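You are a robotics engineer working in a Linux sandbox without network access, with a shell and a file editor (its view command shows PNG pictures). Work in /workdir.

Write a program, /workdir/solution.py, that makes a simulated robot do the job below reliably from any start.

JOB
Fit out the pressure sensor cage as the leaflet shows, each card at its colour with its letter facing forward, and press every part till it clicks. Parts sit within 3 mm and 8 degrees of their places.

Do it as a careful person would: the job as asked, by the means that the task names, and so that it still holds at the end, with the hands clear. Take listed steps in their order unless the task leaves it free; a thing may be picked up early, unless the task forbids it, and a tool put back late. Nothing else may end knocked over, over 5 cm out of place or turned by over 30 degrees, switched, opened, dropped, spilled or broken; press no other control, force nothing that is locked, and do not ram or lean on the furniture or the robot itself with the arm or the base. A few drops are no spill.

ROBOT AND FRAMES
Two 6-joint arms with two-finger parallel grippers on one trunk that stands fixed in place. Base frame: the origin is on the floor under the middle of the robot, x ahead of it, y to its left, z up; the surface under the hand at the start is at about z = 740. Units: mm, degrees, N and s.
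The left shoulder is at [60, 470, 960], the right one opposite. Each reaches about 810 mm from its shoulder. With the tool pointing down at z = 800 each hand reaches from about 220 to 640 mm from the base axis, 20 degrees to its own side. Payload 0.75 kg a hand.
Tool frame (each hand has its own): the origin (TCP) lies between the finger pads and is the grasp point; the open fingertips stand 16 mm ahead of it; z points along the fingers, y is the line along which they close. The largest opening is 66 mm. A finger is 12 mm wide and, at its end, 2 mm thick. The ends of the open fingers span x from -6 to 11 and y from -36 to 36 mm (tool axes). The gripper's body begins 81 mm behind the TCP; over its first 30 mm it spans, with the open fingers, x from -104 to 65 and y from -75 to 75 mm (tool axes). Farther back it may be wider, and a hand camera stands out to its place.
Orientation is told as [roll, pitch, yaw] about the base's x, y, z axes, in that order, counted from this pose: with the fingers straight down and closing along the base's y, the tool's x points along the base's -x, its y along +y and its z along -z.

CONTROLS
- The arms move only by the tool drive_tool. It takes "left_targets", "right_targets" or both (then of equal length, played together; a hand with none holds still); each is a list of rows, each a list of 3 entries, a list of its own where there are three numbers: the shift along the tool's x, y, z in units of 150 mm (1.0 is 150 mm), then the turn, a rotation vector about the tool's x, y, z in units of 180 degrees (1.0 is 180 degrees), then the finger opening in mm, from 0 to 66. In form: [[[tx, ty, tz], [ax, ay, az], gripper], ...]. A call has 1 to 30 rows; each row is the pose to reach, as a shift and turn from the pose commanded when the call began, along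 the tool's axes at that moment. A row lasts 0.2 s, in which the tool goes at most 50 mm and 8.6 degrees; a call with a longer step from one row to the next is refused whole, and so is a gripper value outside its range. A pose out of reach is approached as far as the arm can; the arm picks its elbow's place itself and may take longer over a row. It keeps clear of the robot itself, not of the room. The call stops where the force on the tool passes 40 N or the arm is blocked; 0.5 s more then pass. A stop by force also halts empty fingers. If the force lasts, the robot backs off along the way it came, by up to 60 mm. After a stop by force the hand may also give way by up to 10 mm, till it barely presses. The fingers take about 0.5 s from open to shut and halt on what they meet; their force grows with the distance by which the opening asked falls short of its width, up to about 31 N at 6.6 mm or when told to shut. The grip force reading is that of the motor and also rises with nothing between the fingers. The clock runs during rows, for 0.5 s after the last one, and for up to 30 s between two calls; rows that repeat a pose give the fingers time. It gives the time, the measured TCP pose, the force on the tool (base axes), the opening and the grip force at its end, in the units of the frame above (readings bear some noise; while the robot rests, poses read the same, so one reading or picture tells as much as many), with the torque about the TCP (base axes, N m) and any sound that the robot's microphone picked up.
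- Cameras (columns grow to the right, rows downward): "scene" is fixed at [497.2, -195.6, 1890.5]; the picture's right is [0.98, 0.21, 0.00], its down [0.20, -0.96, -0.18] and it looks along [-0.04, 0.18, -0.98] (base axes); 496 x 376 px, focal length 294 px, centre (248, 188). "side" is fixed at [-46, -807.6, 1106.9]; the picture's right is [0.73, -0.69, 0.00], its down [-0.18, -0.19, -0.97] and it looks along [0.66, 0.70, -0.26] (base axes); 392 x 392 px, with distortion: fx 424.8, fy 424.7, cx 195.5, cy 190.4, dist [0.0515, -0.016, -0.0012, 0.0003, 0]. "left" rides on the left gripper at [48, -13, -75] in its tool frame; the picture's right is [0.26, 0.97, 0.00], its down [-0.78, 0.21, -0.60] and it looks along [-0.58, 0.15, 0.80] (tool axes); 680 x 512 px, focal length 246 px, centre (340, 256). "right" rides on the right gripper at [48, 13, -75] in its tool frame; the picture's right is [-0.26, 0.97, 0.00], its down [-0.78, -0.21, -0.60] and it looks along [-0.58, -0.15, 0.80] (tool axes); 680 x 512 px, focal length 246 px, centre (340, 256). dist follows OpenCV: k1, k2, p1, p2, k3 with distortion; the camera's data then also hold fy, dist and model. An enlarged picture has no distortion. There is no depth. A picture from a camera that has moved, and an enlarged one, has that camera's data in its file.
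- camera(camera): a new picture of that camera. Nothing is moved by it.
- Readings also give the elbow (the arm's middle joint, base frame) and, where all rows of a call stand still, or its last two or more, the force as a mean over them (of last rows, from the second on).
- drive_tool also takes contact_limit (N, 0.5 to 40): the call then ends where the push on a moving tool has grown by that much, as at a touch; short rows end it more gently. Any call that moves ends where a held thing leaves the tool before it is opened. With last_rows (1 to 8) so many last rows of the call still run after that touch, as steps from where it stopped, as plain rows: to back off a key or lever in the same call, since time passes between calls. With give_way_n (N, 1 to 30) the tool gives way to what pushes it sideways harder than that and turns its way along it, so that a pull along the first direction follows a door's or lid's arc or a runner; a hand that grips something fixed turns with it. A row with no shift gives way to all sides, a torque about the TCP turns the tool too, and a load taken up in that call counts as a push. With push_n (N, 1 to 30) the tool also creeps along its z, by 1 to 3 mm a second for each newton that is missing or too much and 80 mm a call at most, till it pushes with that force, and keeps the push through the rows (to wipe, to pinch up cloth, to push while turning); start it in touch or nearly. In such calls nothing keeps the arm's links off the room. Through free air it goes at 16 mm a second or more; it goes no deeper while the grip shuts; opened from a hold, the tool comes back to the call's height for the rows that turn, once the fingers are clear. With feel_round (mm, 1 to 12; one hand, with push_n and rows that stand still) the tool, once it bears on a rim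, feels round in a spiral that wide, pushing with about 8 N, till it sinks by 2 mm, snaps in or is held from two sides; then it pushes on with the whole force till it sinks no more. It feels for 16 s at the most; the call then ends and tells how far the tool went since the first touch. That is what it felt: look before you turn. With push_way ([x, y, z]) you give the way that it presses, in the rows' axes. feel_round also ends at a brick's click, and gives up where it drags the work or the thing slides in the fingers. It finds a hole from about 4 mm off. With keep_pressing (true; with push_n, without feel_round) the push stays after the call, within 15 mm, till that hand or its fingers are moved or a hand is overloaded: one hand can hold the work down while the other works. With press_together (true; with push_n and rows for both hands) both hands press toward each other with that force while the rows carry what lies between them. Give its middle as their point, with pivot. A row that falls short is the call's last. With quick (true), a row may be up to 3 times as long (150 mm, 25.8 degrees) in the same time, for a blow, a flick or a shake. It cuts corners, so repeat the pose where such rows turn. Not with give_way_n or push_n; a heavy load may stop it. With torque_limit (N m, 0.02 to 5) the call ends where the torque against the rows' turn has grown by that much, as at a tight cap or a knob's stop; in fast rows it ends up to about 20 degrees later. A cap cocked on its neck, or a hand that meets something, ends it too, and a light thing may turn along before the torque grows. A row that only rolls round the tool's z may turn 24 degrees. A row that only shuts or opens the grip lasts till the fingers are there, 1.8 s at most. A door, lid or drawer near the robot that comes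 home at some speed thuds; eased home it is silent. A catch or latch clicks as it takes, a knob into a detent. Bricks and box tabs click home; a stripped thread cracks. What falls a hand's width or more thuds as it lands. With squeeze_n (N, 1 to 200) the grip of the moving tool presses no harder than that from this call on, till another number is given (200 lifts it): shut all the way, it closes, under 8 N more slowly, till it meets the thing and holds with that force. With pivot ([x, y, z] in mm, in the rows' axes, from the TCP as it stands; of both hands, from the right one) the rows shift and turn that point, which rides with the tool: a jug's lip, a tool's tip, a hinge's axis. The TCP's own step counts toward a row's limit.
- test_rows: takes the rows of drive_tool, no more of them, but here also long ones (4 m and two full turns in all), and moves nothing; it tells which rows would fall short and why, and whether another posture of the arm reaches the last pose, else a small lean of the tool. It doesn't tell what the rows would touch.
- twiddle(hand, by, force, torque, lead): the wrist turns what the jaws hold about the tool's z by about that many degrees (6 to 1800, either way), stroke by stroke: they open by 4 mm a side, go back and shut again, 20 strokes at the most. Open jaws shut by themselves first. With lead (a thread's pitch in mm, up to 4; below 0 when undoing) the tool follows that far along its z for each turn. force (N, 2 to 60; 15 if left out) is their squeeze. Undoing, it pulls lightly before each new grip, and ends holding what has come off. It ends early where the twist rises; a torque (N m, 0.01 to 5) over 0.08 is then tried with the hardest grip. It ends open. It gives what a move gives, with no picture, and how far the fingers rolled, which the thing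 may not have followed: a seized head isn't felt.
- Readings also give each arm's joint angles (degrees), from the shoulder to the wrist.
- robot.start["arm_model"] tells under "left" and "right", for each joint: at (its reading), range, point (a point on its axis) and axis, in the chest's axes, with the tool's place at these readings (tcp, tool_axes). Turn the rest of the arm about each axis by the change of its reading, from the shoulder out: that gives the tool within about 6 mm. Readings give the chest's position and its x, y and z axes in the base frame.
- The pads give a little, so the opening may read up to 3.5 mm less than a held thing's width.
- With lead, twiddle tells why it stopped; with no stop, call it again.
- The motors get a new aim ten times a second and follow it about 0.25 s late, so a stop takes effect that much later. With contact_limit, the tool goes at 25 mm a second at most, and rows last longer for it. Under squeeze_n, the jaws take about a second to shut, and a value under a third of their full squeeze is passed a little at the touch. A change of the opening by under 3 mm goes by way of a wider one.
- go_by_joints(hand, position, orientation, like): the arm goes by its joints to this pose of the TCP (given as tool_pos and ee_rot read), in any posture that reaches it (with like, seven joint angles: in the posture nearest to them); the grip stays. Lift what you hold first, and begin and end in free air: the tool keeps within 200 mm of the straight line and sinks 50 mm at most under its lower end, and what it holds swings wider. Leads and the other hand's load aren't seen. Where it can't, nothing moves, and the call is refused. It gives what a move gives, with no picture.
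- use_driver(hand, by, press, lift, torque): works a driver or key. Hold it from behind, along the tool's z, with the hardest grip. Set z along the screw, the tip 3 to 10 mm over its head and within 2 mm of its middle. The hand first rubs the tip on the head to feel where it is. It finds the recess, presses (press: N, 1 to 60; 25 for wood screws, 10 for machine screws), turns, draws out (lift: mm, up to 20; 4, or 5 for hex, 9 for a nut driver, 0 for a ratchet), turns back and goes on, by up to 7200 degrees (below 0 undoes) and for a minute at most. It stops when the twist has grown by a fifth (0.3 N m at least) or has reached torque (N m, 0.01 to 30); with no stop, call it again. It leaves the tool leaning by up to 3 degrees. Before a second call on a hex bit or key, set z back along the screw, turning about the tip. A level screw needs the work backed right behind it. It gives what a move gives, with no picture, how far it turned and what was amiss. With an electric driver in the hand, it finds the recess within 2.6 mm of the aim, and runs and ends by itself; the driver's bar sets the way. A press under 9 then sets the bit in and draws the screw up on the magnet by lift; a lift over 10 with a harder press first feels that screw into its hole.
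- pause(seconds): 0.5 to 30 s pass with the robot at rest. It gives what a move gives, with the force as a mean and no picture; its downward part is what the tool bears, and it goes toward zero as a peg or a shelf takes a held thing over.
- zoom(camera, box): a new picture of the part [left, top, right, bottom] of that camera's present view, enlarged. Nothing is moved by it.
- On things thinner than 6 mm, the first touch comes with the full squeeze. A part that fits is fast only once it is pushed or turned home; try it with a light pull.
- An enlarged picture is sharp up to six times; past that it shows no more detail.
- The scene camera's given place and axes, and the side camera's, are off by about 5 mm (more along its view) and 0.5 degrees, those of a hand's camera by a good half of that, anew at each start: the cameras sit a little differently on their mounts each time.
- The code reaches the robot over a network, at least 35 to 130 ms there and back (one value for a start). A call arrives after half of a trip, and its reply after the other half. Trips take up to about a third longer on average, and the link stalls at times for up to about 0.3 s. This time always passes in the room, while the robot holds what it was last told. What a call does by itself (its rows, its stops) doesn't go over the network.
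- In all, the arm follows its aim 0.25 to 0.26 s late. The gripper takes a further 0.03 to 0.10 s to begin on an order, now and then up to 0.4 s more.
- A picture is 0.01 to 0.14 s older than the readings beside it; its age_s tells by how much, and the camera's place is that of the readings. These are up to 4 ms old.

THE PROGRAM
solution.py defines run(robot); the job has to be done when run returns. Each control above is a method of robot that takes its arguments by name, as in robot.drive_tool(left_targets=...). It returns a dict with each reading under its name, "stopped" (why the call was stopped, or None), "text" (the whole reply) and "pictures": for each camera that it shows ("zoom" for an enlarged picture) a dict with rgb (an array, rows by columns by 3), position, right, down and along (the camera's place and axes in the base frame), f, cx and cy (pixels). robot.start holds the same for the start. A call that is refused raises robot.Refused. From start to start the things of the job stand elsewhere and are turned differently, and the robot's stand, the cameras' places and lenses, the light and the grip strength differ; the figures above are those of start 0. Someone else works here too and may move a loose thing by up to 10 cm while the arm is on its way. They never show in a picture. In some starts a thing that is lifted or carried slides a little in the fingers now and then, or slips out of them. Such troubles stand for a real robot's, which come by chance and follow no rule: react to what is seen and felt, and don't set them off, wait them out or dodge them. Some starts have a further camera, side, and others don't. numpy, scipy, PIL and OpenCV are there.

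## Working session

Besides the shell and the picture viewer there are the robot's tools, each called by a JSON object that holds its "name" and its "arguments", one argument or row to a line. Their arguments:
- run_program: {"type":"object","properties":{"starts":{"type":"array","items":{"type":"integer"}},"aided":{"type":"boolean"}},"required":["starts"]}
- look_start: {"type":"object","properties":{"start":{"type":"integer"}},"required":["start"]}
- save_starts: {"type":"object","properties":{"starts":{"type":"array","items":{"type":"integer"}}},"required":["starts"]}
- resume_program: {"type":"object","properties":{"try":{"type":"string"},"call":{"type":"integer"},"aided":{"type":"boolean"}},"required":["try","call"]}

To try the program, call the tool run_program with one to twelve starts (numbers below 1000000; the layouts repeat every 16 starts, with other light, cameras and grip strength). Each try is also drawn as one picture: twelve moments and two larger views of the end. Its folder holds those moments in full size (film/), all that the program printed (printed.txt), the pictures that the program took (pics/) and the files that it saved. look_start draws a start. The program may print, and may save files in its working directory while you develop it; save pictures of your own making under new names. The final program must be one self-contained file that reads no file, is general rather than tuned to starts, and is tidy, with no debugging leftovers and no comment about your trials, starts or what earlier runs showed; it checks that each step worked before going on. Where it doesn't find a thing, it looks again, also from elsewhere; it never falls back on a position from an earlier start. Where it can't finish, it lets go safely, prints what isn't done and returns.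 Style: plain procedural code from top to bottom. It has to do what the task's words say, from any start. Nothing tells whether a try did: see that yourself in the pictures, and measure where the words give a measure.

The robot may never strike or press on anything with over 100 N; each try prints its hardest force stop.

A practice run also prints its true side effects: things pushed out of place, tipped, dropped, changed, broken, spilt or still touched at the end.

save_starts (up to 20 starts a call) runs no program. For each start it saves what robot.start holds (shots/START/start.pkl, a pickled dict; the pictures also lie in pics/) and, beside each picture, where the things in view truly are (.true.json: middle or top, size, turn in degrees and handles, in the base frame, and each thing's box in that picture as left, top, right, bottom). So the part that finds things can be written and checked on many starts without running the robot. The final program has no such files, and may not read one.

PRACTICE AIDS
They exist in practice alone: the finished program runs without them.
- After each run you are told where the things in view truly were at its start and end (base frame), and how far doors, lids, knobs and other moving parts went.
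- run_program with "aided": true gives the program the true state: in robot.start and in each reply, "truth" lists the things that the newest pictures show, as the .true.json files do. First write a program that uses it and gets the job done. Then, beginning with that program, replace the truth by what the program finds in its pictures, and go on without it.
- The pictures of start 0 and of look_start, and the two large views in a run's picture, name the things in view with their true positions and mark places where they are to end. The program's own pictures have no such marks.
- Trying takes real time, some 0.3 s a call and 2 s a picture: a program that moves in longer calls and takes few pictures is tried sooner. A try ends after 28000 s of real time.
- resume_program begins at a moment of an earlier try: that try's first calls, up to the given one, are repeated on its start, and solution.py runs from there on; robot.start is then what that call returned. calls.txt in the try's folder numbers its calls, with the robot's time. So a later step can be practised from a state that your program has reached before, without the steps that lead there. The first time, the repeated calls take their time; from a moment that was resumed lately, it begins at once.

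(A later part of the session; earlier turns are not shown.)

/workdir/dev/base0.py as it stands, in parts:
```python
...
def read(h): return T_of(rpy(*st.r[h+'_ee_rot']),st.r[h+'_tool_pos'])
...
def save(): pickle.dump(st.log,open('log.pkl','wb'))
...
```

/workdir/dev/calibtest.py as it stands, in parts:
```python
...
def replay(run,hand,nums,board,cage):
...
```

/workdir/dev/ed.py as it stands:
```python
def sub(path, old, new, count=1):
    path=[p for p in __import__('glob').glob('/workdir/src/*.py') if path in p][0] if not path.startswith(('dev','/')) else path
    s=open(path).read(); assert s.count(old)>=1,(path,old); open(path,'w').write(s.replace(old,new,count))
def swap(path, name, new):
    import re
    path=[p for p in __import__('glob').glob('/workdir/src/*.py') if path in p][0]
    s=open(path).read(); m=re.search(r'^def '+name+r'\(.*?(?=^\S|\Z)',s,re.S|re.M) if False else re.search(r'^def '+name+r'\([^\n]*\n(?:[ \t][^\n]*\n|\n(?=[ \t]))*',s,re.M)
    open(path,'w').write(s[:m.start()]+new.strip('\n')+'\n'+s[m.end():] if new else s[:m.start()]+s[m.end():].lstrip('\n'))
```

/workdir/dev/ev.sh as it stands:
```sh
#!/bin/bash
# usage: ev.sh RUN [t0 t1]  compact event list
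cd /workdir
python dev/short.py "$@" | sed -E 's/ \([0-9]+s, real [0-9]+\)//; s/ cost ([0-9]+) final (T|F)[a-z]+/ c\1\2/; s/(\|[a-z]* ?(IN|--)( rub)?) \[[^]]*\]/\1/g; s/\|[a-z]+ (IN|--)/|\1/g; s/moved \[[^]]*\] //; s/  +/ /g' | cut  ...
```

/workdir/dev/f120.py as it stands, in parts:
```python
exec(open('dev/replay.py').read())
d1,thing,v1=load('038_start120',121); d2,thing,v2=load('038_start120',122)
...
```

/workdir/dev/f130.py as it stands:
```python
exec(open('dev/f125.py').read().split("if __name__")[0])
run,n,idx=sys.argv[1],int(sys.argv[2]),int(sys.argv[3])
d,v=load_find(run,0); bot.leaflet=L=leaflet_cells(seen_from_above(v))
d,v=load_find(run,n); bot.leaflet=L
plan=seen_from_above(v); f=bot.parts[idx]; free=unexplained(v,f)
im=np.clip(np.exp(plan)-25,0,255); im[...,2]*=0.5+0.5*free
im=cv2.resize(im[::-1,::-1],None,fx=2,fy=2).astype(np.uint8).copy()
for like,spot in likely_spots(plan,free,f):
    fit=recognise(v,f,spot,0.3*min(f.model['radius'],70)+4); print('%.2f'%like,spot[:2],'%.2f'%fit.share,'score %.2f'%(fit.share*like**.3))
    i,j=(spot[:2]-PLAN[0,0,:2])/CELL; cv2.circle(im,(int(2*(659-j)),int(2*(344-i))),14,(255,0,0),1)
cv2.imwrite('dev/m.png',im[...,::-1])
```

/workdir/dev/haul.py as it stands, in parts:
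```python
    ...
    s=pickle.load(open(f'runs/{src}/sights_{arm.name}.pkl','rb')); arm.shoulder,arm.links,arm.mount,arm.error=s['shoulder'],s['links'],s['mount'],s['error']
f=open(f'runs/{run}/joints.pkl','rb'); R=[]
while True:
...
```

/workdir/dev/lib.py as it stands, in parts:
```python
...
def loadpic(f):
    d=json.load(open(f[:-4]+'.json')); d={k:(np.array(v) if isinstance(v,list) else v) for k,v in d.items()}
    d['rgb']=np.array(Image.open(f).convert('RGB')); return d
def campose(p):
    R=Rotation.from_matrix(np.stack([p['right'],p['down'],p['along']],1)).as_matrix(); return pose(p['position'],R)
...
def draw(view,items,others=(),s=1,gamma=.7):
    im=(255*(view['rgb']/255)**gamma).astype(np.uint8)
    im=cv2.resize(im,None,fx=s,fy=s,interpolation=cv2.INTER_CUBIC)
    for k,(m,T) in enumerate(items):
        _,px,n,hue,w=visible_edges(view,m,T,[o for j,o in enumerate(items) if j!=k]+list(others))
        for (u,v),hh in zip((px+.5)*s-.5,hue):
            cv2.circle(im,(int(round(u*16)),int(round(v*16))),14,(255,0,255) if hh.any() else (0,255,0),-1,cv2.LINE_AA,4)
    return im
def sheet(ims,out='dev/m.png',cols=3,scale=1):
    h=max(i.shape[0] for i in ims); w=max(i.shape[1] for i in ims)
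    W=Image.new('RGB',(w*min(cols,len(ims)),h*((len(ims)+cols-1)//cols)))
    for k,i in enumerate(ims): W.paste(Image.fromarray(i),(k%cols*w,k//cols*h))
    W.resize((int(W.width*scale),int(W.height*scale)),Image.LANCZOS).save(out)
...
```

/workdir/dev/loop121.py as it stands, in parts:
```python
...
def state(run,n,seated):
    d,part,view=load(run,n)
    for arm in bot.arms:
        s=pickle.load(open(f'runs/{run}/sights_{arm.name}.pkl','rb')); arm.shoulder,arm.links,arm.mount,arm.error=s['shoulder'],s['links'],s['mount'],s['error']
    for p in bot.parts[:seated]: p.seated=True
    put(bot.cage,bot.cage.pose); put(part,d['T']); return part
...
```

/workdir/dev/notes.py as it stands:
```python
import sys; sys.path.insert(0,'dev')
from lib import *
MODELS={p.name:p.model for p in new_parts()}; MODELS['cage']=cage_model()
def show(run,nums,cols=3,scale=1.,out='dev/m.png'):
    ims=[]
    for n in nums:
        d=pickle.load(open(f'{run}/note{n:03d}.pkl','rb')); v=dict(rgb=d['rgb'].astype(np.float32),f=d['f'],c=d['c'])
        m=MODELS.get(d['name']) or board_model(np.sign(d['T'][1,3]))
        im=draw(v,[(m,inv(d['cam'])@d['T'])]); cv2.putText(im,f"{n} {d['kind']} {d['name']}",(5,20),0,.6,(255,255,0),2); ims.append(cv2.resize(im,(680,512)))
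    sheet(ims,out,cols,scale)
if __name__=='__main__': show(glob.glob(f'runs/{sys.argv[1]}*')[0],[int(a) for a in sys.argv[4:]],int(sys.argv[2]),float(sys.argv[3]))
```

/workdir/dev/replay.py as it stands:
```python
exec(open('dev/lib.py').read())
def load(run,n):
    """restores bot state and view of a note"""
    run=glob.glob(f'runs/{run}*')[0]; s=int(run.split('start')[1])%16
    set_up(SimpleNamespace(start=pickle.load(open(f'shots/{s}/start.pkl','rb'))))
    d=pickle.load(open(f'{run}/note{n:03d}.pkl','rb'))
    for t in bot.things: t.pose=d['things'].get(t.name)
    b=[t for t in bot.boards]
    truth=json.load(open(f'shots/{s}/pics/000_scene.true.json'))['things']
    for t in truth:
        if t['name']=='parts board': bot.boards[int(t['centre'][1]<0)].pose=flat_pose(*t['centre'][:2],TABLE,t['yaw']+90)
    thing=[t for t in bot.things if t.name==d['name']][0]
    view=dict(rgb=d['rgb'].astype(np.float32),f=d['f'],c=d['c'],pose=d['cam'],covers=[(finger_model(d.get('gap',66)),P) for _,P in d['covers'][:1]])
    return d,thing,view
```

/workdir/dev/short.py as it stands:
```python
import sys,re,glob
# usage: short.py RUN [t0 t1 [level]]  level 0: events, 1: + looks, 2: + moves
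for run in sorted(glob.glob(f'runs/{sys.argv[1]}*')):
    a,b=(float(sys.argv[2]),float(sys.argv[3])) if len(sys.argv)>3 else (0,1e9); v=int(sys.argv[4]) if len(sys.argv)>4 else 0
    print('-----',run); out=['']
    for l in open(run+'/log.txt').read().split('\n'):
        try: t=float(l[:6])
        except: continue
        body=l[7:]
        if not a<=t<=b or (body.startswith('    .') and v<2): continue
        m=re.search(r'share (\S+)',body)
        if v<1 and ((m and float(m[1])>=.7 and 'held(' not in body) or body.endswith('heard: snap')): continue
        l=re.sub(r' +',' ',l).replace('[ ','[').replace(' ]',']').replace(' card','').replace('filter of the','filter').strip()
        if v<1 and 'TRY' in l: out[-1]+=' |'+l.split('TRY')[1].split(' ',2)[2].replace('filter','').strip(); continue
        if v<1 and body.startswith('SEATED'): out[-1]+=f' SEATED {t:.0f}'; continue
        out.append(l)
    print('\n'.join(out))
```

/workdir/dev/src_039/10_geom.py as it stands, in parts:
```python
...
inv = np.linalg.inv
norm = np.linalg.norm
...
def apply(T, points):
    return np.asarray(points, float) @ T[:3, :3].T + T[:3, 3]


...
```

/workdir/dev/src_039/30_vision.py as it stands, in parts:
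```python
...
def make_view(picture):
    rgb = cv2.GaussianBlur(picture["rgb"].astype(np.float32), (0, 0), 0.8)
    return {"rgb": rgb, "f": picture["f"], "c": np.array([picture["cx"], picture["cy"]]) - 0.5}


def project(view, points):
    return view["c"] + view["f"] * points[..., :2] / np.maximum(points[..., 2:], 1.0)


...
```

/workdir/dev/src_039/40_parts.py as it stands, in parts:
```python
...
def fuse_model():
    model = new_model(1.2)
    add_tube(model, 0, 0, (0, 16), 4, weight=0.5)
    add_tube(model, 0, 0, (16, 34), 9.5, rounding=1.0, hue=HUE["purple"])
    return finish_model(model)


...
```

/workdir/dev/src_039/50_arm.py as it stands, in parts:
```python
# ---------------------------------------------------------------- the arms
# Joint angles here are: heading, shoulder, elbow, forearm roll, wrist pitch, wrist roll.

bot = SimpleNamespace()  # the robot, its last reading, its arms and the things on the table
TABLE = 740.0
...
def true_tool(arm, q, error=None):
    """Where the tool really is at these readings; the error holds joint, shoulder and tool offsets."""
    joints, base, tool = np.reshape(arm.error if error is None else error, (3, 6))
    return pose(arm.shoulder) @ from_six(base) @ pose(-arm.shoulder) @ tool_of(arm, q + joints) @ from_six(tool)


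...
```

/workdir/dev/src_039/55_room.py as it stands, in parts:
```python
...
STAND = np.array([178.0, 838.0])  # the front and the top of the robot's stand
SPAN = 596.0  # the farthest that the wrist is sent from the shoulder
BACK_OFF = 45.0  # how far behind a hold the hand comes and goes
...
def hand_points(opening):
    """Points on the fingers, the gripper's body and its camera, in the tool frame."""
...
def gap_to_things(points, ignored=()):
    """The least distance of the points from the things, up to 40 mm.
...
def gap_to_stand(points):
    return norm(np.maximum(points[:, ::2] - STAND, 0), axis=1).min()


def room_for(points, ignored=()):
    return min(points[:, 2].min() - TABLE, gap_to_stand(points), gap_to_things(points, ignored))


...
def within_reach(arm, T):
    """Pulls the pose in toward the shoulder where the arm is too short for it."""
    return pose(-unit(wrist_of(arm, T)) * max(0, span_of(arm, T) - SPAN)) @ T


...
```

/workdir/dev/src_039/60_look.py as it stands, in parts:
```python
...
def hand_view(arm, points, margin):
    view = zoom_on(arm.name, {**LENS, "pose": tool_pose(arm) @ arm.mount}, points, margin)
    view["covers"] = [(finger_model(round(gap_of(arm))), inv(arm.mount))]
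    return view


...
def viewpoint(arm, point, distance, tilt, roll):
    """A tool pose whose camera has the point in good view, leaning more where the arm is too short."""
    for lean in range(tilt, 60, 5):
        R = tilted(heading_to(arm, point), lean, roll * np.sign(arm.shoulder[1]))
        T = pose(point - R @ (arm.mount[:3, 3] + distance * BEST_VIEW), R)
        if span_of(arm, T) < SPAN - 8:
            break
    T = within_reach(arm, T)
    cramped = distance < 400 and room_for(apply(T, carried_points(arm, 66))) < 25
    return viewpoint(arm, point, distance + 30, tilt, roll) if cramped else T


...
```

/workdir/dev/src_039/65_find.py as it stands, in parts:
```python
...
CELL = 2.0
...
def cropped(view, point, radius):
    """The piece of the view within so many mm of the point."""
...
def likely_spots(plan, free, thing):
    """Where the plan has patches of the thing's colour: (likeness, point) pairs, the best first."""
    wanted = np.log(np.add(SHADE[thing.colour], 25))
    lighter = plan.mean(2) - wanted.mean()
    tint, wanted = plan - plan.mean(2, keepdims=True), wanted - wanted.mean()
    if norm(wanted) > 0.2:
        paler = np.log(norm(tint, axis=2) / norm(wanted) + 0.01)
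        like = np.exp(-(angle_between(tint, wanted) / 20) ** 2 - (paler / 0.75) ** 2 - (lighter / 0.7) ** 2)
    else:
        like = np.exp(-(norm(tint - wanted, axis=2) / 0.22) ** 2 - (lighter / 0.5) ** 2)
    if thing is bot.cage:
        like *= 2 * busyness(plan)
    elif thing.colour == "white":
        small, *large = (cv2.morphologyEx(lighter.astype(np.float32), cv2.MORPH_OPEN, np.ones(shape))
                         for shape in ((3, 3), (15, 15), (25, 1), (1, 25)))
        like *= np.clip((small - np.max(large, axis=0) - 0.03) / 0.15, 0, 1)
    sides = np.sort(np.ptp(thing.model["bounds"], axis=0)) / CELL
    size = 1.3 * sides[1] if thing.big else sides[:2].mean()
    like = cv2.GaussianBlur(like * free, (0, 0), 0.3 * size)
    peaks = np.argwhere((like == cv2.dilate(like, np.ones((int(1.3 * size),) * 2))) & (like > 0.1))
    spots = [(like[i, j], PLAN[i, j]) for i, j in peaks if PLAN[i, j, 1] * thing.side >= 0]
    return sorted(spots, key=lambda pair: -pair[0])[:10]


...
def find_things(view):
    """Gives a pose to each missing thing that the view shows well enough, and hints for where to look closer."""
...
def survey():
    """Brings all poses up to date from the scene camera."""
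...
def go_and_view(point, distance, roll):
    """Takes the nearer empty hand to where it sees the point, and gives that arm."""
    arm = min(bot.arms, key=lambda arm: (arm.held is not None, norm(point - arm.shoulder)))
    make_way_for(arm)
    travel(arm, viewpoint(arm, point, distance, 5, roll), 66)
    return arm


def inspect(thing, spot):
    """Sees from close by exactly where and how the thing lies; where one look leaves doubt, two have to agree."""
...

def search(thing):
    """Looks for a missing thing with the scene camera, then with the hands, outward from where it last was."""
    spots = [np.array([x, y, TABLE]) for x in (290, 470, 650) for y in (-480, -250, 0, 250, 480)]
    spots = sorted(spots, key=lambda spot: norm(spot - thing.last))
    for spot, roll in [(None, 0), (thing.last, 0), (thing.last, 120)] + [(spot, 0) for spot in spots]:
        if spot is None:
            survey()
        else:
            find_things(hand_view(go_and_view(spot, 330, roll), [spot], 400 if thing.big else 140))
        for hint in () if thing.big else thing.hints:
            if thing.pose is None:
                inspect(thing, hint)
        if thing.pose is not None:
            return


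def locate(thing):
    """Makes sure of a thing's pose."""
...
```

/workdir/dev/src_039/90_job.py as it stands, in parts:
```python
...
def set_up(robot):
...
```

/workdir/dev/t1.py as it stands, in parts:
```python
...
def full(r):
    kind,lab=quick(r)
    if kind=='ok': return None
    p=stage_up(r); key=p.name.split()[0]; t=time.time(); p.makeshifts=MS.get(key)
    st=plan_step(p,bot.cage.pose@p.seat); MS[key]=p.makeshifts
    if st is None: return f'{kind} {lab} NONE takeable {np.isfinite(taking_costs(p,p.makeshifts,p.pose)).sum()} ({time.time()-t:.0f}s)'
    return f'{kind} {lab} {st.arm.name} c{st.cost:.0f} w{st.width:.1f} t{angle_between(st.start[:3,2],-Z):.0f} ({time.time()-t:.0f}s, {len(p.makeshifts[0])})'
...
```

View /workdir/dev/m.png

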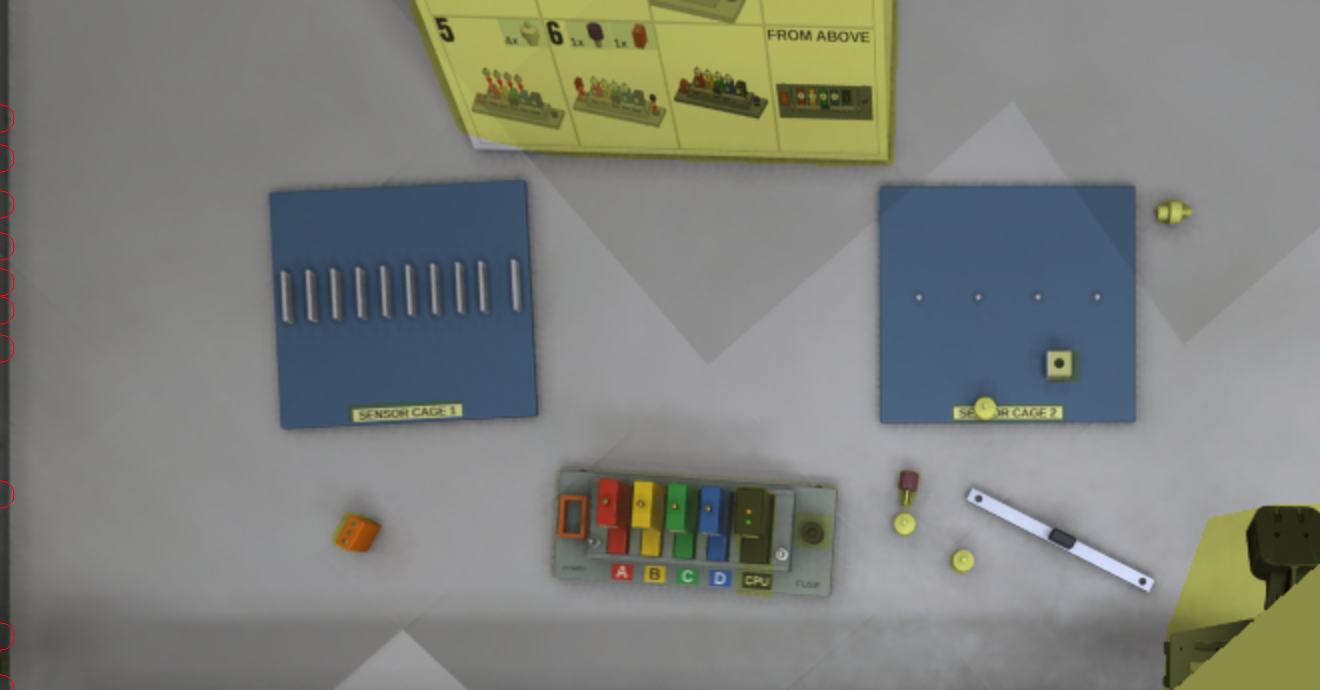

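```bash
cd /workdir && cat > dev/wall.py <<'EOF'
exec(open('dev/replay.py').read())
run='039_start130'
set_up(SimpleNamespace(start=pickle.load(open('shots/2/start.pkl','rb'))))
for arm in bot.arms:
    s=pickle.load(open(f'runs/{run}/sights_{arm.name}.pkl','rb')); arm.shoulder,arm.links,arm.mount,arm.error=s['shoulder'],s['links'],s['mount'],s['error']
f=open(f'runs/{run}/joints.pkl','rb'); arm=bot.arms[0]
while True:
    try: r=pickle.load(f)
    except EOFError: break
    if r[0]=='left':
        T=true_tool(arm,r[5]); P=apply(T,hand_points(66))
        if P[:,1].max()>640: print(T[:3,3],'max y',P[:,1].max().round(),hand_points(66)[P[:,1].argmax()],r[6])
ims=[]
G=np.dstack([*np.mgrid[1100:50:-5,950:-950:-5],np.full((210,380),TABLE)])
for s in range(16):
    p=loadpic(f'shots/{s}/pics/000_scene.png'); v=make_view(p)
    im=cv2.remap(p['rgb'],project(v,apply(inv(campose(p)),G)).astype(np.float32),None,cv2.INTER_LINEAR).copy()
    for y in(660,-660): im[::4,int((950-y)/5)]=(255,0,0)
    for x in(190,880): im[int((1100-x)/5),::4]=(255,0,0)
    cv2.putText(im,str(s),(5,15),0,.5,(0,255,255)); ims.append(im)
sheet(ims,cols=4)
EOF
OMP_NUM_THREADS=1 python dev/wall.py
```

```text
[607.58 617.95 878.59] max y 690.0 [-30.  75. -81.] [ 4.2  1.6 -1.5]
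[683.74 620.77 876.8 ] max y 692.0 [-30.  75. -81.] [ -9.7 -13.5   3.6]
[704.93 606.56 886.06] max y 710.0 [-112.  -45.  -81.] [-3.2 -6.7  2.2]
[288.67 612.38 924.18] max y 695.0 [-112.   45.  -81.] [ 2.6  0.7 -0.9]
[296.43 612.77 920.52] max y 698.0 [-112.   45.  -81.] [ 2.1 -0.3  0. ]
[305.69 612.36 916.65] max y 702.0 [-112.   45.  -81.] [ 1.3 -0.4  0. ]
[318.53 612.15 911.58] max y 707.0 [-112.   45. -111.] [ 1.2  0.1 -0.4]
[326.89 612.55 907.78] max y 709.0 [-112.   45. -111.] [-0.7 -0.2 -0.7]
[333.42 612.47 904.06] max y 709.0 [-112.   45. -111.] [ 0.7 -1.4 -1.1]
[339.4  612.85 900.52] max y 709.0 [-112.   45. -111.] [ 1.3 -0.2 -0.5]
[342.71 612.51 898.48] max y 709.0 [-112.   45. -111.] [ 0.   0.  -0.1]
[345.4  611.81 897.46] max y 709.0 [-112.   45. -111.] [ 1.1 -3.8  1.9]
```

View /workdir/dev/m.png

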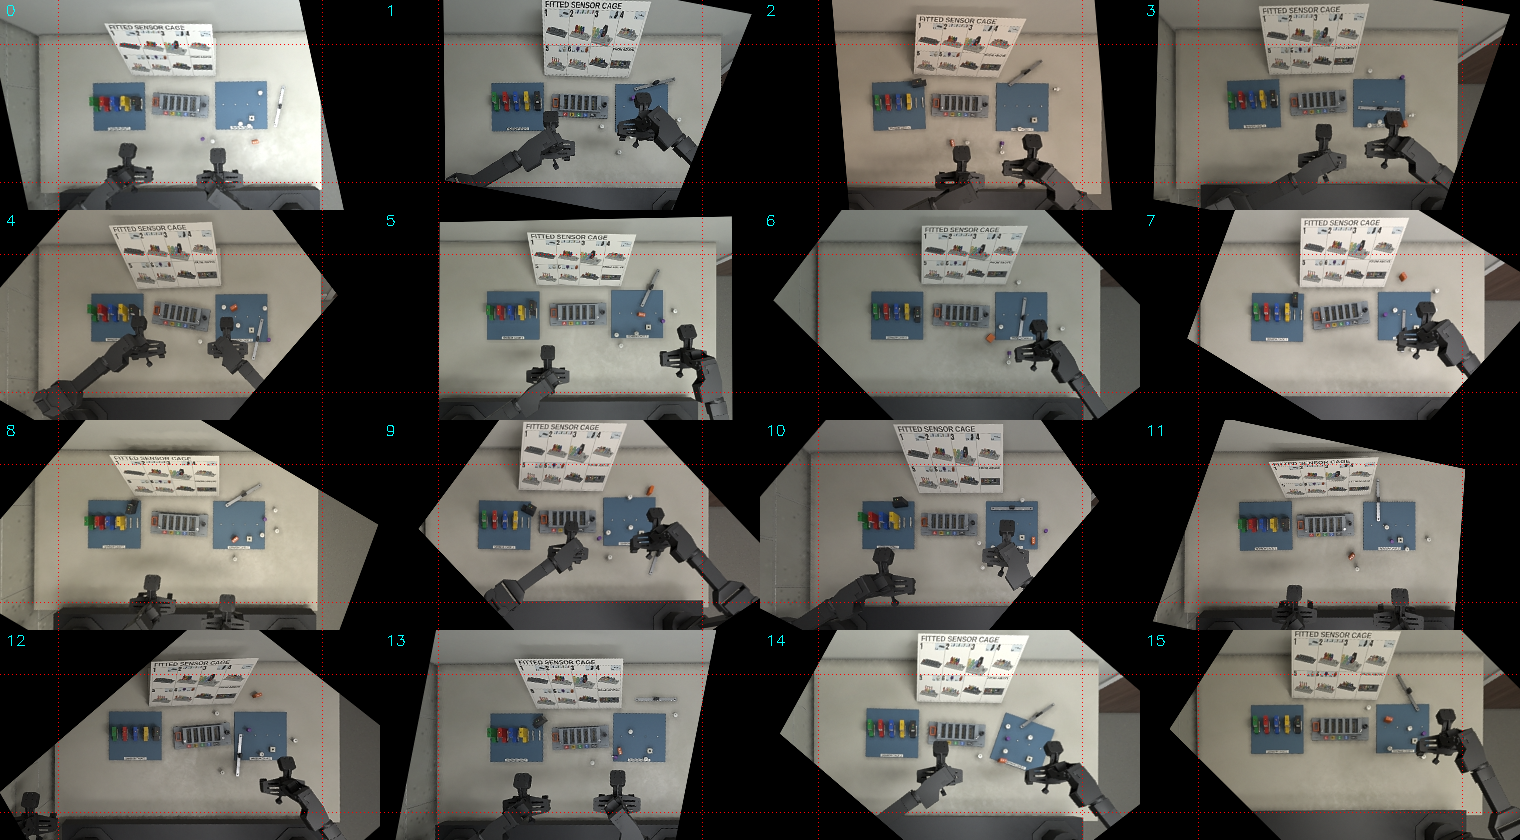

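```bash
cd /workdir && cat > dev/e1.py <<'EOF'
exec(open('dev/ed.py').read())
sub('55_', '''SPAN = 596.0''', '''WALL = 680.0  # the hands go no farther to the left, where a wall stands beside the table
SPAN = 596.0''')
sub('55_', '''    return min(points[:, 2].min() - TABLE, gap_to_stand(points), gap_to_things(points, ignored))''',
 '''    return min(points[:, 2].min() - TABLE, WALL - points[:, 1].max(), gap_to_stand(points), gap_to_things(points, ignored))''')
sub('60_', '''    T = within_reach(arm, T)
    cramped''', '''    T[1, 3] = min(T[1, 3], WALL - 140)
    T = within_reach(arm, T)
    cramped''')
sub('65_', '''    sides = np.sort(np.ptp(thing.model["bounds"], axis=0)) / CELL
''', '''    if not thing.big:  # what runs far along the table is its edge
        like = np.maximum(like - np.percentile(like * free, 75, axis=0), 0)
    sides = np.sort(np.ptp(thing.model["bounds"], axis=0)) / CELL
''')
swap('65_', 'search', '''
def search(thing):
    """Looks for a missing thing with the scene camera, then with the hands, outward from where it last was."""
    last, spots = thing.last, [np.array([x, y, TABLE]) for x in (290, 470, 650) for y in (-480, -250, 0, 250, 480)]
    spots = sorted(spots, key=lambda spot: norm(spot - last))
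    for spot, roll in [(None, 0), (last, 0), (last, 120)] + [(spot, 0) for spot in spots]:
        if spot is None:
            survey()
        else:
            find_things(hand_view(go_and_view(spot, 330, roll), [spot], 400 if thing.big else 140))
        for hint in () if thing.big else thing.hints if thing.pose is None else [thing.last]:
            if not thing.sure:
                inspect(thing, hint)
        if thing.pose is not None:
            return
        thing.last = last
''')
EOF
python dev/e1.py; OMP_NUM_THREADS=1 python dev/f130.py 039_start130 71 5;  OMP_NUM_THREADS=1 timeout 500 python dev/findtest.py
```

```text
0.34 [ 340. -404.] 0.78 score 0.56
0.19 [584. 366.] 0.44 score 0.27
0.19 [586. 342.] 0.42 score 0.25
0.18 [358.  84.] 0.46 score 0.27
0.18 [590. 294.] 0.52 score 0.31
0.17 [388.  72.] 0.41 score 0.24
0.17 [588. 318.] 0.35 score 0.21
0.17 [590. 220.] 0.54 score 0.32
0.17 [596. 244.] 0.45 score 0.26
0.16 [586. 268.] 0.52 score 0.30
0 12s off [-2. -3.] 
1 11s off [-1. -2.] 
2 10s off [8. 8.] [filter lies] [fuse c lies] 
3 9s off [-2. -2.] [filter lies] 
4 9s off [ 6. -1.] 
5 15s off [-6. -7.] 
6 10s off [-4.  6.] [termin lies] [fuse c lies] 
7 9s off [4. 2.] 
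8 16s off [11.  1.] 
9 11s off [ -8. -13.] [termin lies] 
10 9s off [ 6. -8.] 
11 10s off [ 3. -1.] 
12 10s off [2. 2.] 
13 9s off [11.  3.] [fuse c lies] 
14 15s off [  3. -11.] 
15 14s off [-2.  5.] 
```

```bash
cd /workdir && dev/ev.sh 039_start132 600 1120 | cut -c1-170; dev/ev.sh 039_start134 | grep -A22 -m1 "TROUBLE" | cut -c1-170 | head -8;  dev/ev.sh 039_start134 | grep -B6 -A14 "terminal block slipped" | cut -c1-170; awk '$1>268 && $1<276' runs/039_start130/log.txt | cut -c1-150
```

```text
----- runs/039_start132

620.6 INSPECTED terminal block (array([473., 2., 758.]), array([-0., 0., 1.]))
620.6 == terminal block left c20T w 32.0 tilts 25 25 to [346. 161.]
632.9 ! drive_tool stopped in row 9 (left hand): the held thing left the tool; the commanded pose is now the measured one
635.4 TROUBLE the terminal block slipped
640.4 #87 FIND scene termin:[427 1 756]
647.5 INSPECTED terminal block (array([429., 1., 757.]), array([-1. , -0.01, 0.]))
647.5 == terminal block left c140F w 16.0 tilts 5 5 to [369. 286.]
689.0 INSPECTED terminal block (array([357., 293., 757.]), array([-1., -0., -0.]))
689.0 == terminal block left c121F w 16.0 tilts 15 15 to [458. 22.]
728.2 INSPECTED terminal block (array([453., 18., 756.]), array([-1. , -0.01, -0.]))
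728.2 == terminal block left c71F w 16.0 tilts 35 55 to [349. 302.]
780.0 INSPECTED terminal block (array([338., 300., 758.]), array([0., 0., 1.]))
780.0 == terminal block left c15T w 32.0 tilts 15 15 to [346. 164.] |IN
822.9 THUMB terminal block 17 1 SEATED 823
827.9 INSPECTED fuse carrier (array([461., -382., 755.]), array([0.01, 0. , 1.]))
827.9 == fuse carrier right c6T w 19.0 tilts 0 1 to [345. -79.]
856.2 #112 held(0.62) fuse carrier share 0.69 at [346.8 -85.1 874.] up 1.0
858.8 #114 held(0.70) fuse carrier share 0.77 at [348.8 -76.8 791.] up 0.99
858.8 TROUBLE the fuse carrier has to be taken anew
858.8 #116 held(0.76) fuse carrier share 0.76 at [348.9 -77.2 791.2] up 0.99
871.2 #117 look(0.00) fuse carrier share 0.00 at [338.4 -301.4 740.] up 1.0
872.9 #118 inspect fuse carrier share 0.00 at [335.4 -306.1 740.] up 1.0
878.1 #119 inspect fuse carrier share 0.00 at [338.4 -275.7 740.] up 1.0
878.1 #120 fallen fuse carrier share 0.57 at [376.7 -281.2 756.5] up -0.46
878.1 #121 fallen fuse carrier share 0.28 at [381.5 -293.7 748.1] up 0.09
878.1 INSPECTED fuse carrier None
886.7 #122 FIND scene fuse c:[393 -271 757]
891.5 INSPECTED fuse carrier (array([394., -272., 755.]), array([-0.02, 0. , -1.]))
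891.5 == fuse carrier right c121F w 19.0 tilts 34 55 to [351. -311.]
916.4 #124 look(0.00) fuse carrier share 0.00 at [393.4 -271.9 771.9] up -1.0
916.4 TROUBLE the fuse carrier is not where it was
918.9 #125 inspect fuse carrier share 0.00 at [391.3 -252.6 749.5] up 0.0
924.0 #126 inspect fuse carrier share 0.00 at [379.1 -274.2 771.9] up -1.0
924.0 #127 fallen fuse carrier share 0.17 at [432.4 -292.6 771.] up -0.86
924.0 #128 fallen fuse carrier share 0.00 at [411.7 -306. 741.] up 0.26
924.0 INSPECTED fuse carrier None
932.2 #129 FIND scene fuse c:[400 -198 757]
937.2 INSPECTED fuse carrier (array([403., -203., 755.]), array([-0.02, 0.01, -1.]))
937.2 == fuse carrier right c119F w 19.0 tilts 34 55 to [351. -311.]
993.2 INSPECTED fuse carrier (array([355., -313., 749.]), array([-1. , -0. , -0.02]))
993.2 == fuse carrier right c46T w 19.0 tilts 41 49 to [357. -84.] |IN SEATED 1053
1075.1 CAGE False True (array([-160., -11.]), 7)
1099.6 CAGE False True (array([-29., 6.]), 6)
1113.4 CAGE False True (array([7., 9.]), -2)
1113.4 CAGE True True (array([7., 9.]), -2)
598.8 TROUBLE the terminal block is not where it was
602.2 #85 inspect terminal block share 0.28 at [331.2 -383.7 749.1] up 0.0
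607.6 #86 inspect terminal block share 0.26 at [355.6 -376.8 748.2] up 0.0
607.6 #87 fallen terminal block share 0.34 at [359.2 -376.2 745.6] up 0.07
607.6 #88 fallen terminal block share 0.39 at [343.6 -386.2 771.8] up -0.81
607.6 INSPECTED terminal block None
621.2 #89 FIND scene termin:[331 -422 749]
626.4 INSPECTED terminal block (array([332., -421., 750.]), array([-0.02, 1. , 0.]))
607.6 #88 fallen terminal block share 0.39 at [343.6 -386.2 771.8] up -0.81
607.6 INSPECTED terminal block None
621.2 #89 FIND scene termin:[331 -422 749]
626.4 INSPECTED terminal block (array([332., -421., 750.]), array([-0.02, 1. , 0.]))
626.4 == terminal block right c139F w 32.0 tilts 1 0 to [295. -323.]
646.1 ! drive_tool stopped in row 17 (right hand): the held thing left the tool; the commanded pose is now the measured one
650.1 TROUBLE the terminal block slipped
653.6 #92 FIND scene termin:[319 -381 749]
658.6 INSPECTED terminal block (array([320., -380., 749.]), array([0., 1., -0.]))
658.6 == terminal block right c139F w 32.0 tilts 0 0 to [295. -323.]
690.5 INSPECTED terminal block (array([294., -320., 748.]), array([0., -1., -0.]))
690.5 == terminal block right c94F w 32.0 tilts 35 55 to [470. -9.]
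736.9 INSPECTED terminal block (array([471., 1., 758.]), array([0., 0., 1.]))
736.9 == terminal block left c19T w 32.0 tilts 20 20 to [376. 79.] |IN SEATED 769
776.3 INSPECTED fuse carrier (array([371., -290., 747.]), array([-1. , 0. , -0.01]))
776.3 == fuse carrier right c68T w 19.0 tilts 35 55 to [344. -173.] |IN rub SEATED 838
860.1 CAGE False True (array([-99., -4.]), -6)
877.8 CAGE False True (array([-18., -7.]), 5)
877.8 CAGE True True (array([-18., -7.]), 5)
 268.2     . l move/travel 6 [593.8 211.8 866.3] F [-2.4  0.9 -0.7] w 30.1  sag [-0.1 -0.9  0.3  0.1 -0.3 -0.1]
 268.2 #35 look yellow card share 0.91 moved [-0.2  0.8  0.   0.2 -0.   0.1] at [592.9 214.9 748.3] up 1.0
 269.5     . l move/approach 3 [596.6 213.3 848.9] F [-0.4 -0.1  0.6] w 30.1 
 270.7     . l move/approach 3 [598.3 214.  836.4] F [-2.3  0.6  0.9] w 30.1 
 271.8     . l move/approach 3 [601.1 214.9 820.9] F [-1.7  0.5 -0.3] w 30.1 
 273.4     . l set_opening/grip 4 [601.2 215.  820.7] F [-2.5  1.7  1.8] w 16.7 
 274.6 TROUBLE the yellow card slipped
 274.6     . l move/take 3 [598.1 216.6 835. ] F [ 0.3 -0.8 -2.4] w 4.8 
 274.6 #36 held(0.50) yellow card share 0.91 moved [ -0.8  -0.6 -14.6  -0.5  -0.8   0.3] at [588.2 216.  748.6] up 1.0
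```

```bash
cd /workdir && grep "#1[01][0-9] " runs/039_start132/log.txt | tail -11 | cut -c1-150; awk '$1>838 && $1<872' runs/039_start132/log.txt | grep " \. " | cut -c1-130; python dev/notes.py 039_start132 3 0.6 110 111 112 114 116 117; cp dev/m.png dev/m1.png; python dev/notes.py 038_start120 4 0.45 115 116 117 119; python -c "
from PIL import Image
a,b=Image.open('dev/m1.png'),Image.open('dev/m.png'); W=Image.new('RGB',(max(a.width,b.width),a.height+b.height)); W.paste(a,(0,0)); W.paste(b,(0,a.height)); W.save('dev/m.png')"
```

```text
 816.0 #109 look terminal block share 0.81 moved [ 0.9 -1.6  0.1 -1.3 -0.6  0.2] at [348.4 156.7 754.4] up 1.0
 827.9 #110 inspect fuse carrier share 0.83 moved [ 0.1 -1.2 -1.3  0.2 -0.5  4.8] at [ 461.1 -382.4  738.3] up 1.0
 843.1 #111 look fuse carrier share 0.80 moved [ 0.3 -0.5 -0.1 -0.1 -0.1 -1. ] at [ 461.5 -382.9  738.2] up 1.0
 856.2 #112 held(0.62) fuse carrier share 0.69 moved [ 0.1 -0.2  1.4  1.   0.3  0. ] at [346.8 -85.1 874. ] up 1.0
 856.2 #113 look cage share 0.84 moved [-0.8  1.  -0.3  0.4  0.5  0.3] at [338.8  39.1 739.9] up 1.0
 858.8 #114 held(0.70) fuse carrier share 0.77 moved [-0.9  1.9  3.2  8.5  1.3  0.1] at [348.8 -76.8 791. ] up 0.99
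 858.8 #115 look cage share 0.87 moved [-0.4  0.2  0.8  0.1  0.1  0.1] at [338.5  39.3 740.7] up 1.0
 858.8 #116 held(0.76) fuse carrier share 0.76 moved [ 0.1 -0.4  0.2 -0.6 -0.2 -0. ] at [348.9 -77.2 791.2] up 0.99
 871.2 #117 look(0.00) fuse carrier share 0.00 moved [-5.8 -3.7  0.  -0.  -0.  -0. ] at [ 338.4 -301.4  740. ] up 1.0
 872.9 #118 inspect fuse carrier share 0.00 moved [-8.7 -8.5 -0.  -0.  -0.   0. ] at [ 335.4 -306.1  740. ] up 1.0
 878.1 #119 inspect fuse carrier share 0.00 moved [-5.8 21.9 -0.   0.  -0.  -0. ] at [ 338.4 -275.7  740. ] up 1.0
 843.1     . r move/travel 4 [ 464.6 -378.3  817.9] F [-3.2 -0.3  0.1] w 31.2  sag [-0.3 -1.2 -0.5 -0.7  0.6  0. ]
 844.4     . r move/approach 3 [ 468.1 -380.   803.8] F [ 0.1 -0.5  1.1] w 31.2 
 845.2     . r nudge/settle 1 [ 464.2 -381.8  802.4] F [ 2.7  0.6 -0.9] w 31.2 
 846.4     . r move/approach 3 [ 462.9 -381.8  790.7] F [-0.1  0.8  1.5] w 31.2 
 847.6     . r move/approach 3 [ 462.5 -381.4  774.3] F [-2.5 -0.2  0. ] w 31.2 
 848.4     . r nudge/settle 1 [ 464.3 -381.1  775.3] F [-0.8  0.1 -1.4] w 31.2 
 850.0     . r set_opening/grip 4 [ 464.7 -382.2  775.8] F [-1.1 -0.6  0. ] w 17.4 
 851.2     . r move/take 3 [ 462.6 -382.7  797.6] F [ 0.2 -0.5 -1.8] w 17.4 
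 856.2     . r move/travel 12 [344.7 -81.6 909.6] F [-2.2 -2.9 -0.6] w 17.4  sag [-0.4 -0.7 -0.8  0.1  0.4 -0.1]
 858.8     . r move/travel 4 [347.8 -75.2 823.4] F [0.  0.5 0.6] w 17.4  sag [-0.2 -0.9  0.1  0.1  0.2 -0.1]
 866.1     . r move/travel 12 [ 351.  -294.9  776.4] F [0.2 0.6 0.9] w 17.4  sag [-0.4 -0.9 -0.  -0.4  0.5  0.8]
 867.0     . r dip/set_down 1 [ 350.2 -295.   774.6] F [-1.1 -1.7  9.5] w 17.4 
 867.8     . r dip/set_down 1 [ 350.4 -295.   774.5] F [-1.4 -1.2 15.5] w 17.4 
 869.8     . r set_opening/let_go 2 [ 350.8 -295.7  774.5] F [ 0.1 -1.1 -0.1] w 33.4 
 871.2     . r move/back_off 4 [ 356.3 -293.8  817.2] F [-0.6 -0.8 -1.3] w 33.4  sag [-0.2 -1.2 -0.1 -0.3  0.4  0.4]
```

View /workdir/dev/m.png

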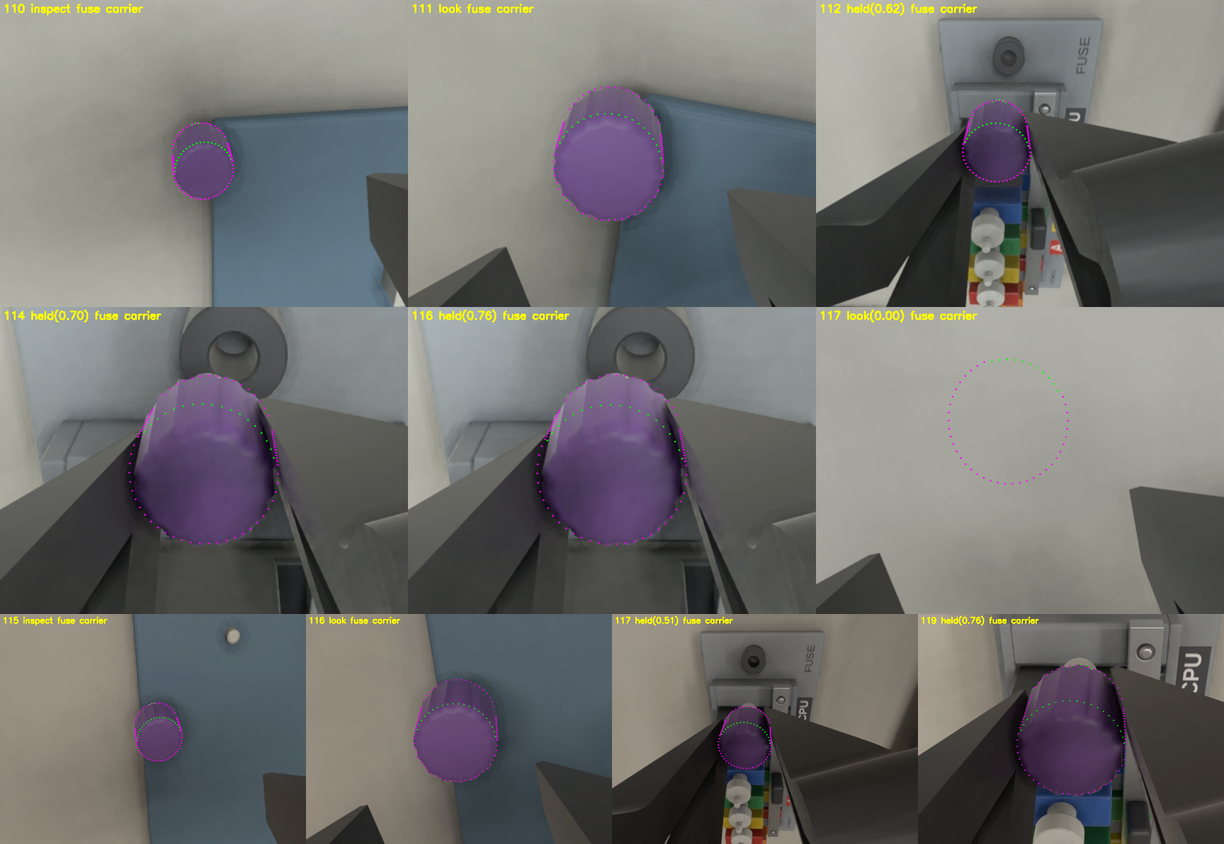

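```bash
cd /workdir && cat src/20_model.py | sed -n 1,145p; python - <<'EOF'
import json
for k in json.load(open('/workdir/shots/4/pics/000_scene.true.json'))['things']:
    if 'fuse' in k['name'] or 'filter' in k['name']: print(k)
EOF
```

```text
# ---------------------------------------------------------------- shape models
# A model holds solids (for hiding) and sample points on its edges (for fitting).
# Each sample is a row: point, tangent, the two faces' normals, rounding, hue, weight.

PLAIN = np.zeros(3)


def hue_of(rgb):
    v = np.log(np.asarray(rgb, float) + 25)
    return unit(v - v.mean())


def edge_rows(points, tangent, n1, n2, rounding=0.0, hue=PLAIN, weight=1.0):
    count = len(points)
    parts = [points, tangent, n1, n2, [rounding], hue, [weight]]
    return np.hstack([np.broadcast_to(np.asarray(a, float), (count, np.shape(a)[-1])) for a in parts])


def line_rows(a, b, n1, n2, spacing, **look):
    a, b = np.asarray(a, float), np.asarray(b, float)
    count = max(2, int(round(norm(b - a) / spacing)))
    t = (np.arange(count)[:, None] + 0.5) / count
    return edge_rows(a + t * (b - a), unit(b - a), n1, n2, **look)


def ring_rows(x, y, z, radius, up, spacing, flat=False, **look):
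    a = np.linspace(0, 2 * np.pi, max(12, int(2 * np.pi * radius / spacing)), endpoint=False)
    out = np.stack([np.cos(a), np.sin(a), 0 * a], 1)
    rounding = look.get("rounding", 0.0)
    points = [x, y, z - up * rounding] + (radius - rounding) * out
    return edge_rows(points, np.cross(Z, out), up * Z, out * (1e-3 if flat else 1), **look)


def new_model(spacing):
    return {"spacing": spacing, "boxes": [], "tubes": [], "rows": [], "marks": []}


def add_box(model, xs, ys, zs, rounding=0.0, edges=True, **look):
    lo, hi = np.sort(np.array([xs, ys, zs], float), 1).T
    model["boxes"].append((lo, hi, rounding))
    for k in range(3 if edges else 0):
        i, j = (k + 1) % 3, (k + 2) % 3
        for si in (-1, 1):
            for sj in (-1, 1):
                a, b = lo + rounding, hi - rounding
                a[i] = b[i] = b[i] if si > 0 else a[i]
                a[j] = b[j] = b[j] if sj > 0 else a[j]
                n1, n2 = si * np.eye(3)[i], sj * np.eye(3)[j]
                model["rows"].append(line_rows(a, b, n1, n2, model["spacing"], rounding=rounding, **look))


def add_tube(model, x, y, zs, radii, rounding=0.0, **look):
    radii = np.broadcast_to(radii, 2)
    model["tubes"].append((x, y, *zs, *radii, rounding, look))
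    for z, radius, up in zip(zs, radii, (-1, 1)):
        model["rows"].append(ring_rows(x, y, z, radius, up, model["spacing"], rounding=rounding, **look))


def add_label(model, centre, u, v, **look):
    """A flat rectangle with half sides u and v that faces along u x v."""
    centre, u, v = (np.asarray(a, float) for a in (centre, u, v))
    face = unit(np.cross(u, v))
    for out, along in ((u, v), (-u, v), (v, u), (-v, u)):
        ends = centre + out - along, centre + out + along
        model["marks"].append(line_rows(*ends, face, 1e-3 * unit(out), model["spacing"], **look))


def add_spot(model, x, y, z, radius, up=1, **look):
    model["marks"].append(ring_rows(x, y, z, radius, up, model["spacing"], flat=True, **look))


def distances(model, points):
    """How far each point is from the model's solids (below 0 inside them)."""
    nearest = np.full(len(points), np.inf)
    excesses = [np.maximum(lo - points, points - hi) for lo, hi, _ in model["boxes"]]
    for x, y, z0, z1, r0, r1, _, _ in model["tubes"]:
        z = points[:, 2]
        radial = norm(points[:, :2] - (x, y), axis=1) - np.interp(z, (z0, z1), (r0, r1))
        excesses.append(np.c_[radial, np.maximum(z0 - z, z - z1)])
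    for excess in excesses:
        nearest = np.minimum(nearest, norm(np.maximum(excess, 0), axis=1) + np.minimum(excess.max(1), 0))
    return nearest


def finish_model(model):
    """Drops the edges that are buried or lie flush with a neighbour."""
    rows = np.vstack(model["rows"])
    n1, n2 = rows[:, 6:9], rows[:, 9:12]
    corner = rows[:, :3] + rows[:, 12:13] * (n1 + n2)
    filled = sum(distances(model, corner + 0.3 * (a * n1 + b * n2)) < 0 for a in (-1, 1) for b in (-1, 1))
    model["rows"] = np.vstack([rows[(filled <= 1) | (filled == 3)]] + model["marks"])
    model["corners"] = corner
    extremes = np.vstack([corner] + [box[:2] for box in model["boxes"]])
    model["bounds"], model["radius"] = np.array([extremes.min(0), extremes.max(0)]), norm(extremes, axis=1).max()
    return model


def hidden_by(model, points, eye):
    """Which points the model's solids hide from the eye (all in the model's frame)."""
    ray = eye - points
    ray[np.abs(ray) < 1e-9] = 1e-9
    hit = np.zeros(len(points), bool)
    for lo, hi, rounding in model["boxes"]:
        slack = 0.12 + 0.32 * rounding
        a, b = (lo + slack - points) / ray, (hi - slack - points) / ray
        hit |= np.maximum(np.minimum(a, b).max(1), 0) < np.minimum(np.maximum(a, b).min(1), 1)
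    for x, y, z0, z1, r0, r1, rounding, _ in model["tubes"]:
        slack = 0.12 + 0.32 * rounding
        a, b = (z0 + slack - points[:, 2]) / ray[:, 2], (z1 - slack - points[:, 2]) / ray[:, 2]
        first, last = np.maximum(np.minimum(a, b), 0), np.minimum(np.maximum(a, b), 1)
        start, way = points[:, :2] - (x, y), ray[:, :2]
        t = np.clip(-np.sum(start * way, 1) / np.sum(way * way, 1), first, last)
        hit |= (first < last) & (norm(start + t[:, None] * way, axis=1) < min(r0, r1) - slack)
    return hit


def outline(model, eye):
    """The edges that face the eye: points, outward directions, hues and weights."""
    rows = [model["rows"]]
    for x, y, z0, z1, r0, r1, rounding, look in model["tubes"]:
        to_eye = eye[:2] - (x, y)
        slope = (r1 - r0) / (z1 - z0)
        cosine = (r0 + slope * (eye[2] - z0)) / max(norm(to_eye), 1e-6)
        for side in (-1, 1) if abs(cosine) < 0.95 else ():
            a = np.arctan2(to_eye[1], to_eye[0]) + side * np.arccos(cosine)
            out = np.array([np.cos(a), np.sin(a), 0])
            ends = [x, y, z0 + rounding] + r0 * out, [x, y, z1 - rounding] + r1 * out
            rows.append(line_rows(*ends, unit(eye - ends[0]), out, model["spacing"], **look))
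    rows = np.vstack(rows)
    points, tangent, n1, n2 = (rows[:, k:k + 3] for k in (0, 3, 6, 9))
    view = unit(eye - points)
    face1, face2 = np.sum(n1 * view, 1), np.sum(n2 * view, 1)
    flat = norm(n2, axis=1) < 0.5
    crease = (np.minimum(face1, face2) > 0.02) & ~flat
    out = unit(np.cross(tangent, view))
    out *= np.where(np.sum(out * np.where(flat[:, None], n2, n1 + n2), 1) < 0, -1, 1)[:, None]
    points = points + rows[:, 12:13] * np.where(crease[:, None], unit(n1 + n2), out)
    hue = np.where(crease[:, None], 0, rows[:, 13:16])
    weight = rows[:, 16] * np.where(crease, 0.6 / (1 + rows[:, 12]), 1)
    seen = np.where(flat, face1 > 0.15, np.maximum(face1, face2) > 0.05)
    seen &= (np.abs(np.sum(tangent * view, 1)) < 0.97) & (weight > 0)
    seen[seen] = ~hidden_by(model, points[seen] + 0.3 * view[seen], eye)
    return points[seen], out[seen], hue[seen], weight[seen]

{'name': 'line filter', 'centre': [531.0, -236.0, 765.0], 'size': [21.0, 21.0, 34.0], 'yaw': -127.0, 'tilt': 0, 'foot_top_z': [748.0, 782.0], 'box': [320, 269, 327, 277]}
{'name': 'line filter', 'centre': [454.0, -48.0, 757.0], 'size': [21.0, 21.0, 34.0], 'yaw': -118.0, 'tilt': 0, 'foot_top_z': [740.0, 774.0], 'box': [255, 239, 263, 247]}
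{'name': 'line filter', 'centre': [621.0, -166.0, 765.0], 'size': [21.0, 21.0, 34.0], 'yaw': -165.0, 'tilt': 0, 'foot_top_z': [748.0, 782.0], 'box': [325, 231, 332, 239]}
{'name': 'line filter', 'centre': [615.0, -367.0, 765.0], 'size': [21.0, 21.0, 34.0], 'yaw': -72.0, 'tilt': 0, 'foot_top_z': [748.0, 782.0], 'box': [374, 284, 382, 293]}
{'name': 'fuse carrier', 'centre': [460.0, -387.0, 757.0], 'size': [19.0, 19.0, 34.0], 'yaw': 123.0, 'tilt': 0, 'foot_top_z': [740.0, 774.0], 'box': [340, 328, 348, 336]}
```

```bash
cd /workdir && cat > dev/fuseviews.py <<'EOF'
exec(open('dev/lib.py').read())
out=[]
for f in sorted(glob.glob('runs/03[2-9]*/log.txt')):
    for l in open(f):
        m=re.search(r'#(\d+) (look|held|inspect)\S* fuse carrier share (\S+).* up (\S+)',l)
        if m and float(m[3])>.6: out.append((f[:-8],int(m[1]),m[2],float(m[3]),float(m[4])))
pickle.dump(out,open('dev/fusenotes.pkl','wb'))
for kind in('look','held','inspect'):
    for up in (1,0,-1):
        s=[o[3] for o in out if o[2]==kind and round(o[4])==up]
        if s: print(kind,up,len(s),np.percentile(s,[10,50,90]))
pick=[o for o in out if o[2]!='inspect' and abs(o[4])<.3][:4]+[o for o in out if o[2]=='held' and o[4]>.9][1:40:5]
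ims=[]
for run,n,kind,share,up in pick:
    d=pickle.load(open(f'{run}/note{n:03d}.pkl','rb')); v=dict(rgb=d['rgb'].astype(np.float32),f=d['f'],c=d['c'],pose=d['cam'],covers=[])
    v=cropped(v,apply(d['T'],(0,0,18)),21); s=380/v['rgb'].shape[1]
    ims.append(draw(v,[(fuse_model(),inv(d['cam'])@d['T'])],s=s))
sheet(ims,cols=4)
EOF
OMP_NUM_THREADS=1 python dev/fuseviews.py
```

```text
look 1 60 [0.79 0.85 0.91]
look 0 26 [0.86 0.89 0.92]
look -1 2 [0.82 0.88 0.94]
held 1 127 [0.68 0.79 0.89]
held 0 6 [0.9  0.91 0.93]
inspect 1 63 [0.79 0.82 0.89]
inspect 0 33 [0.85 0.87 0.9 ]
inspect -1 2 [0.88 0.9  0.91]
```

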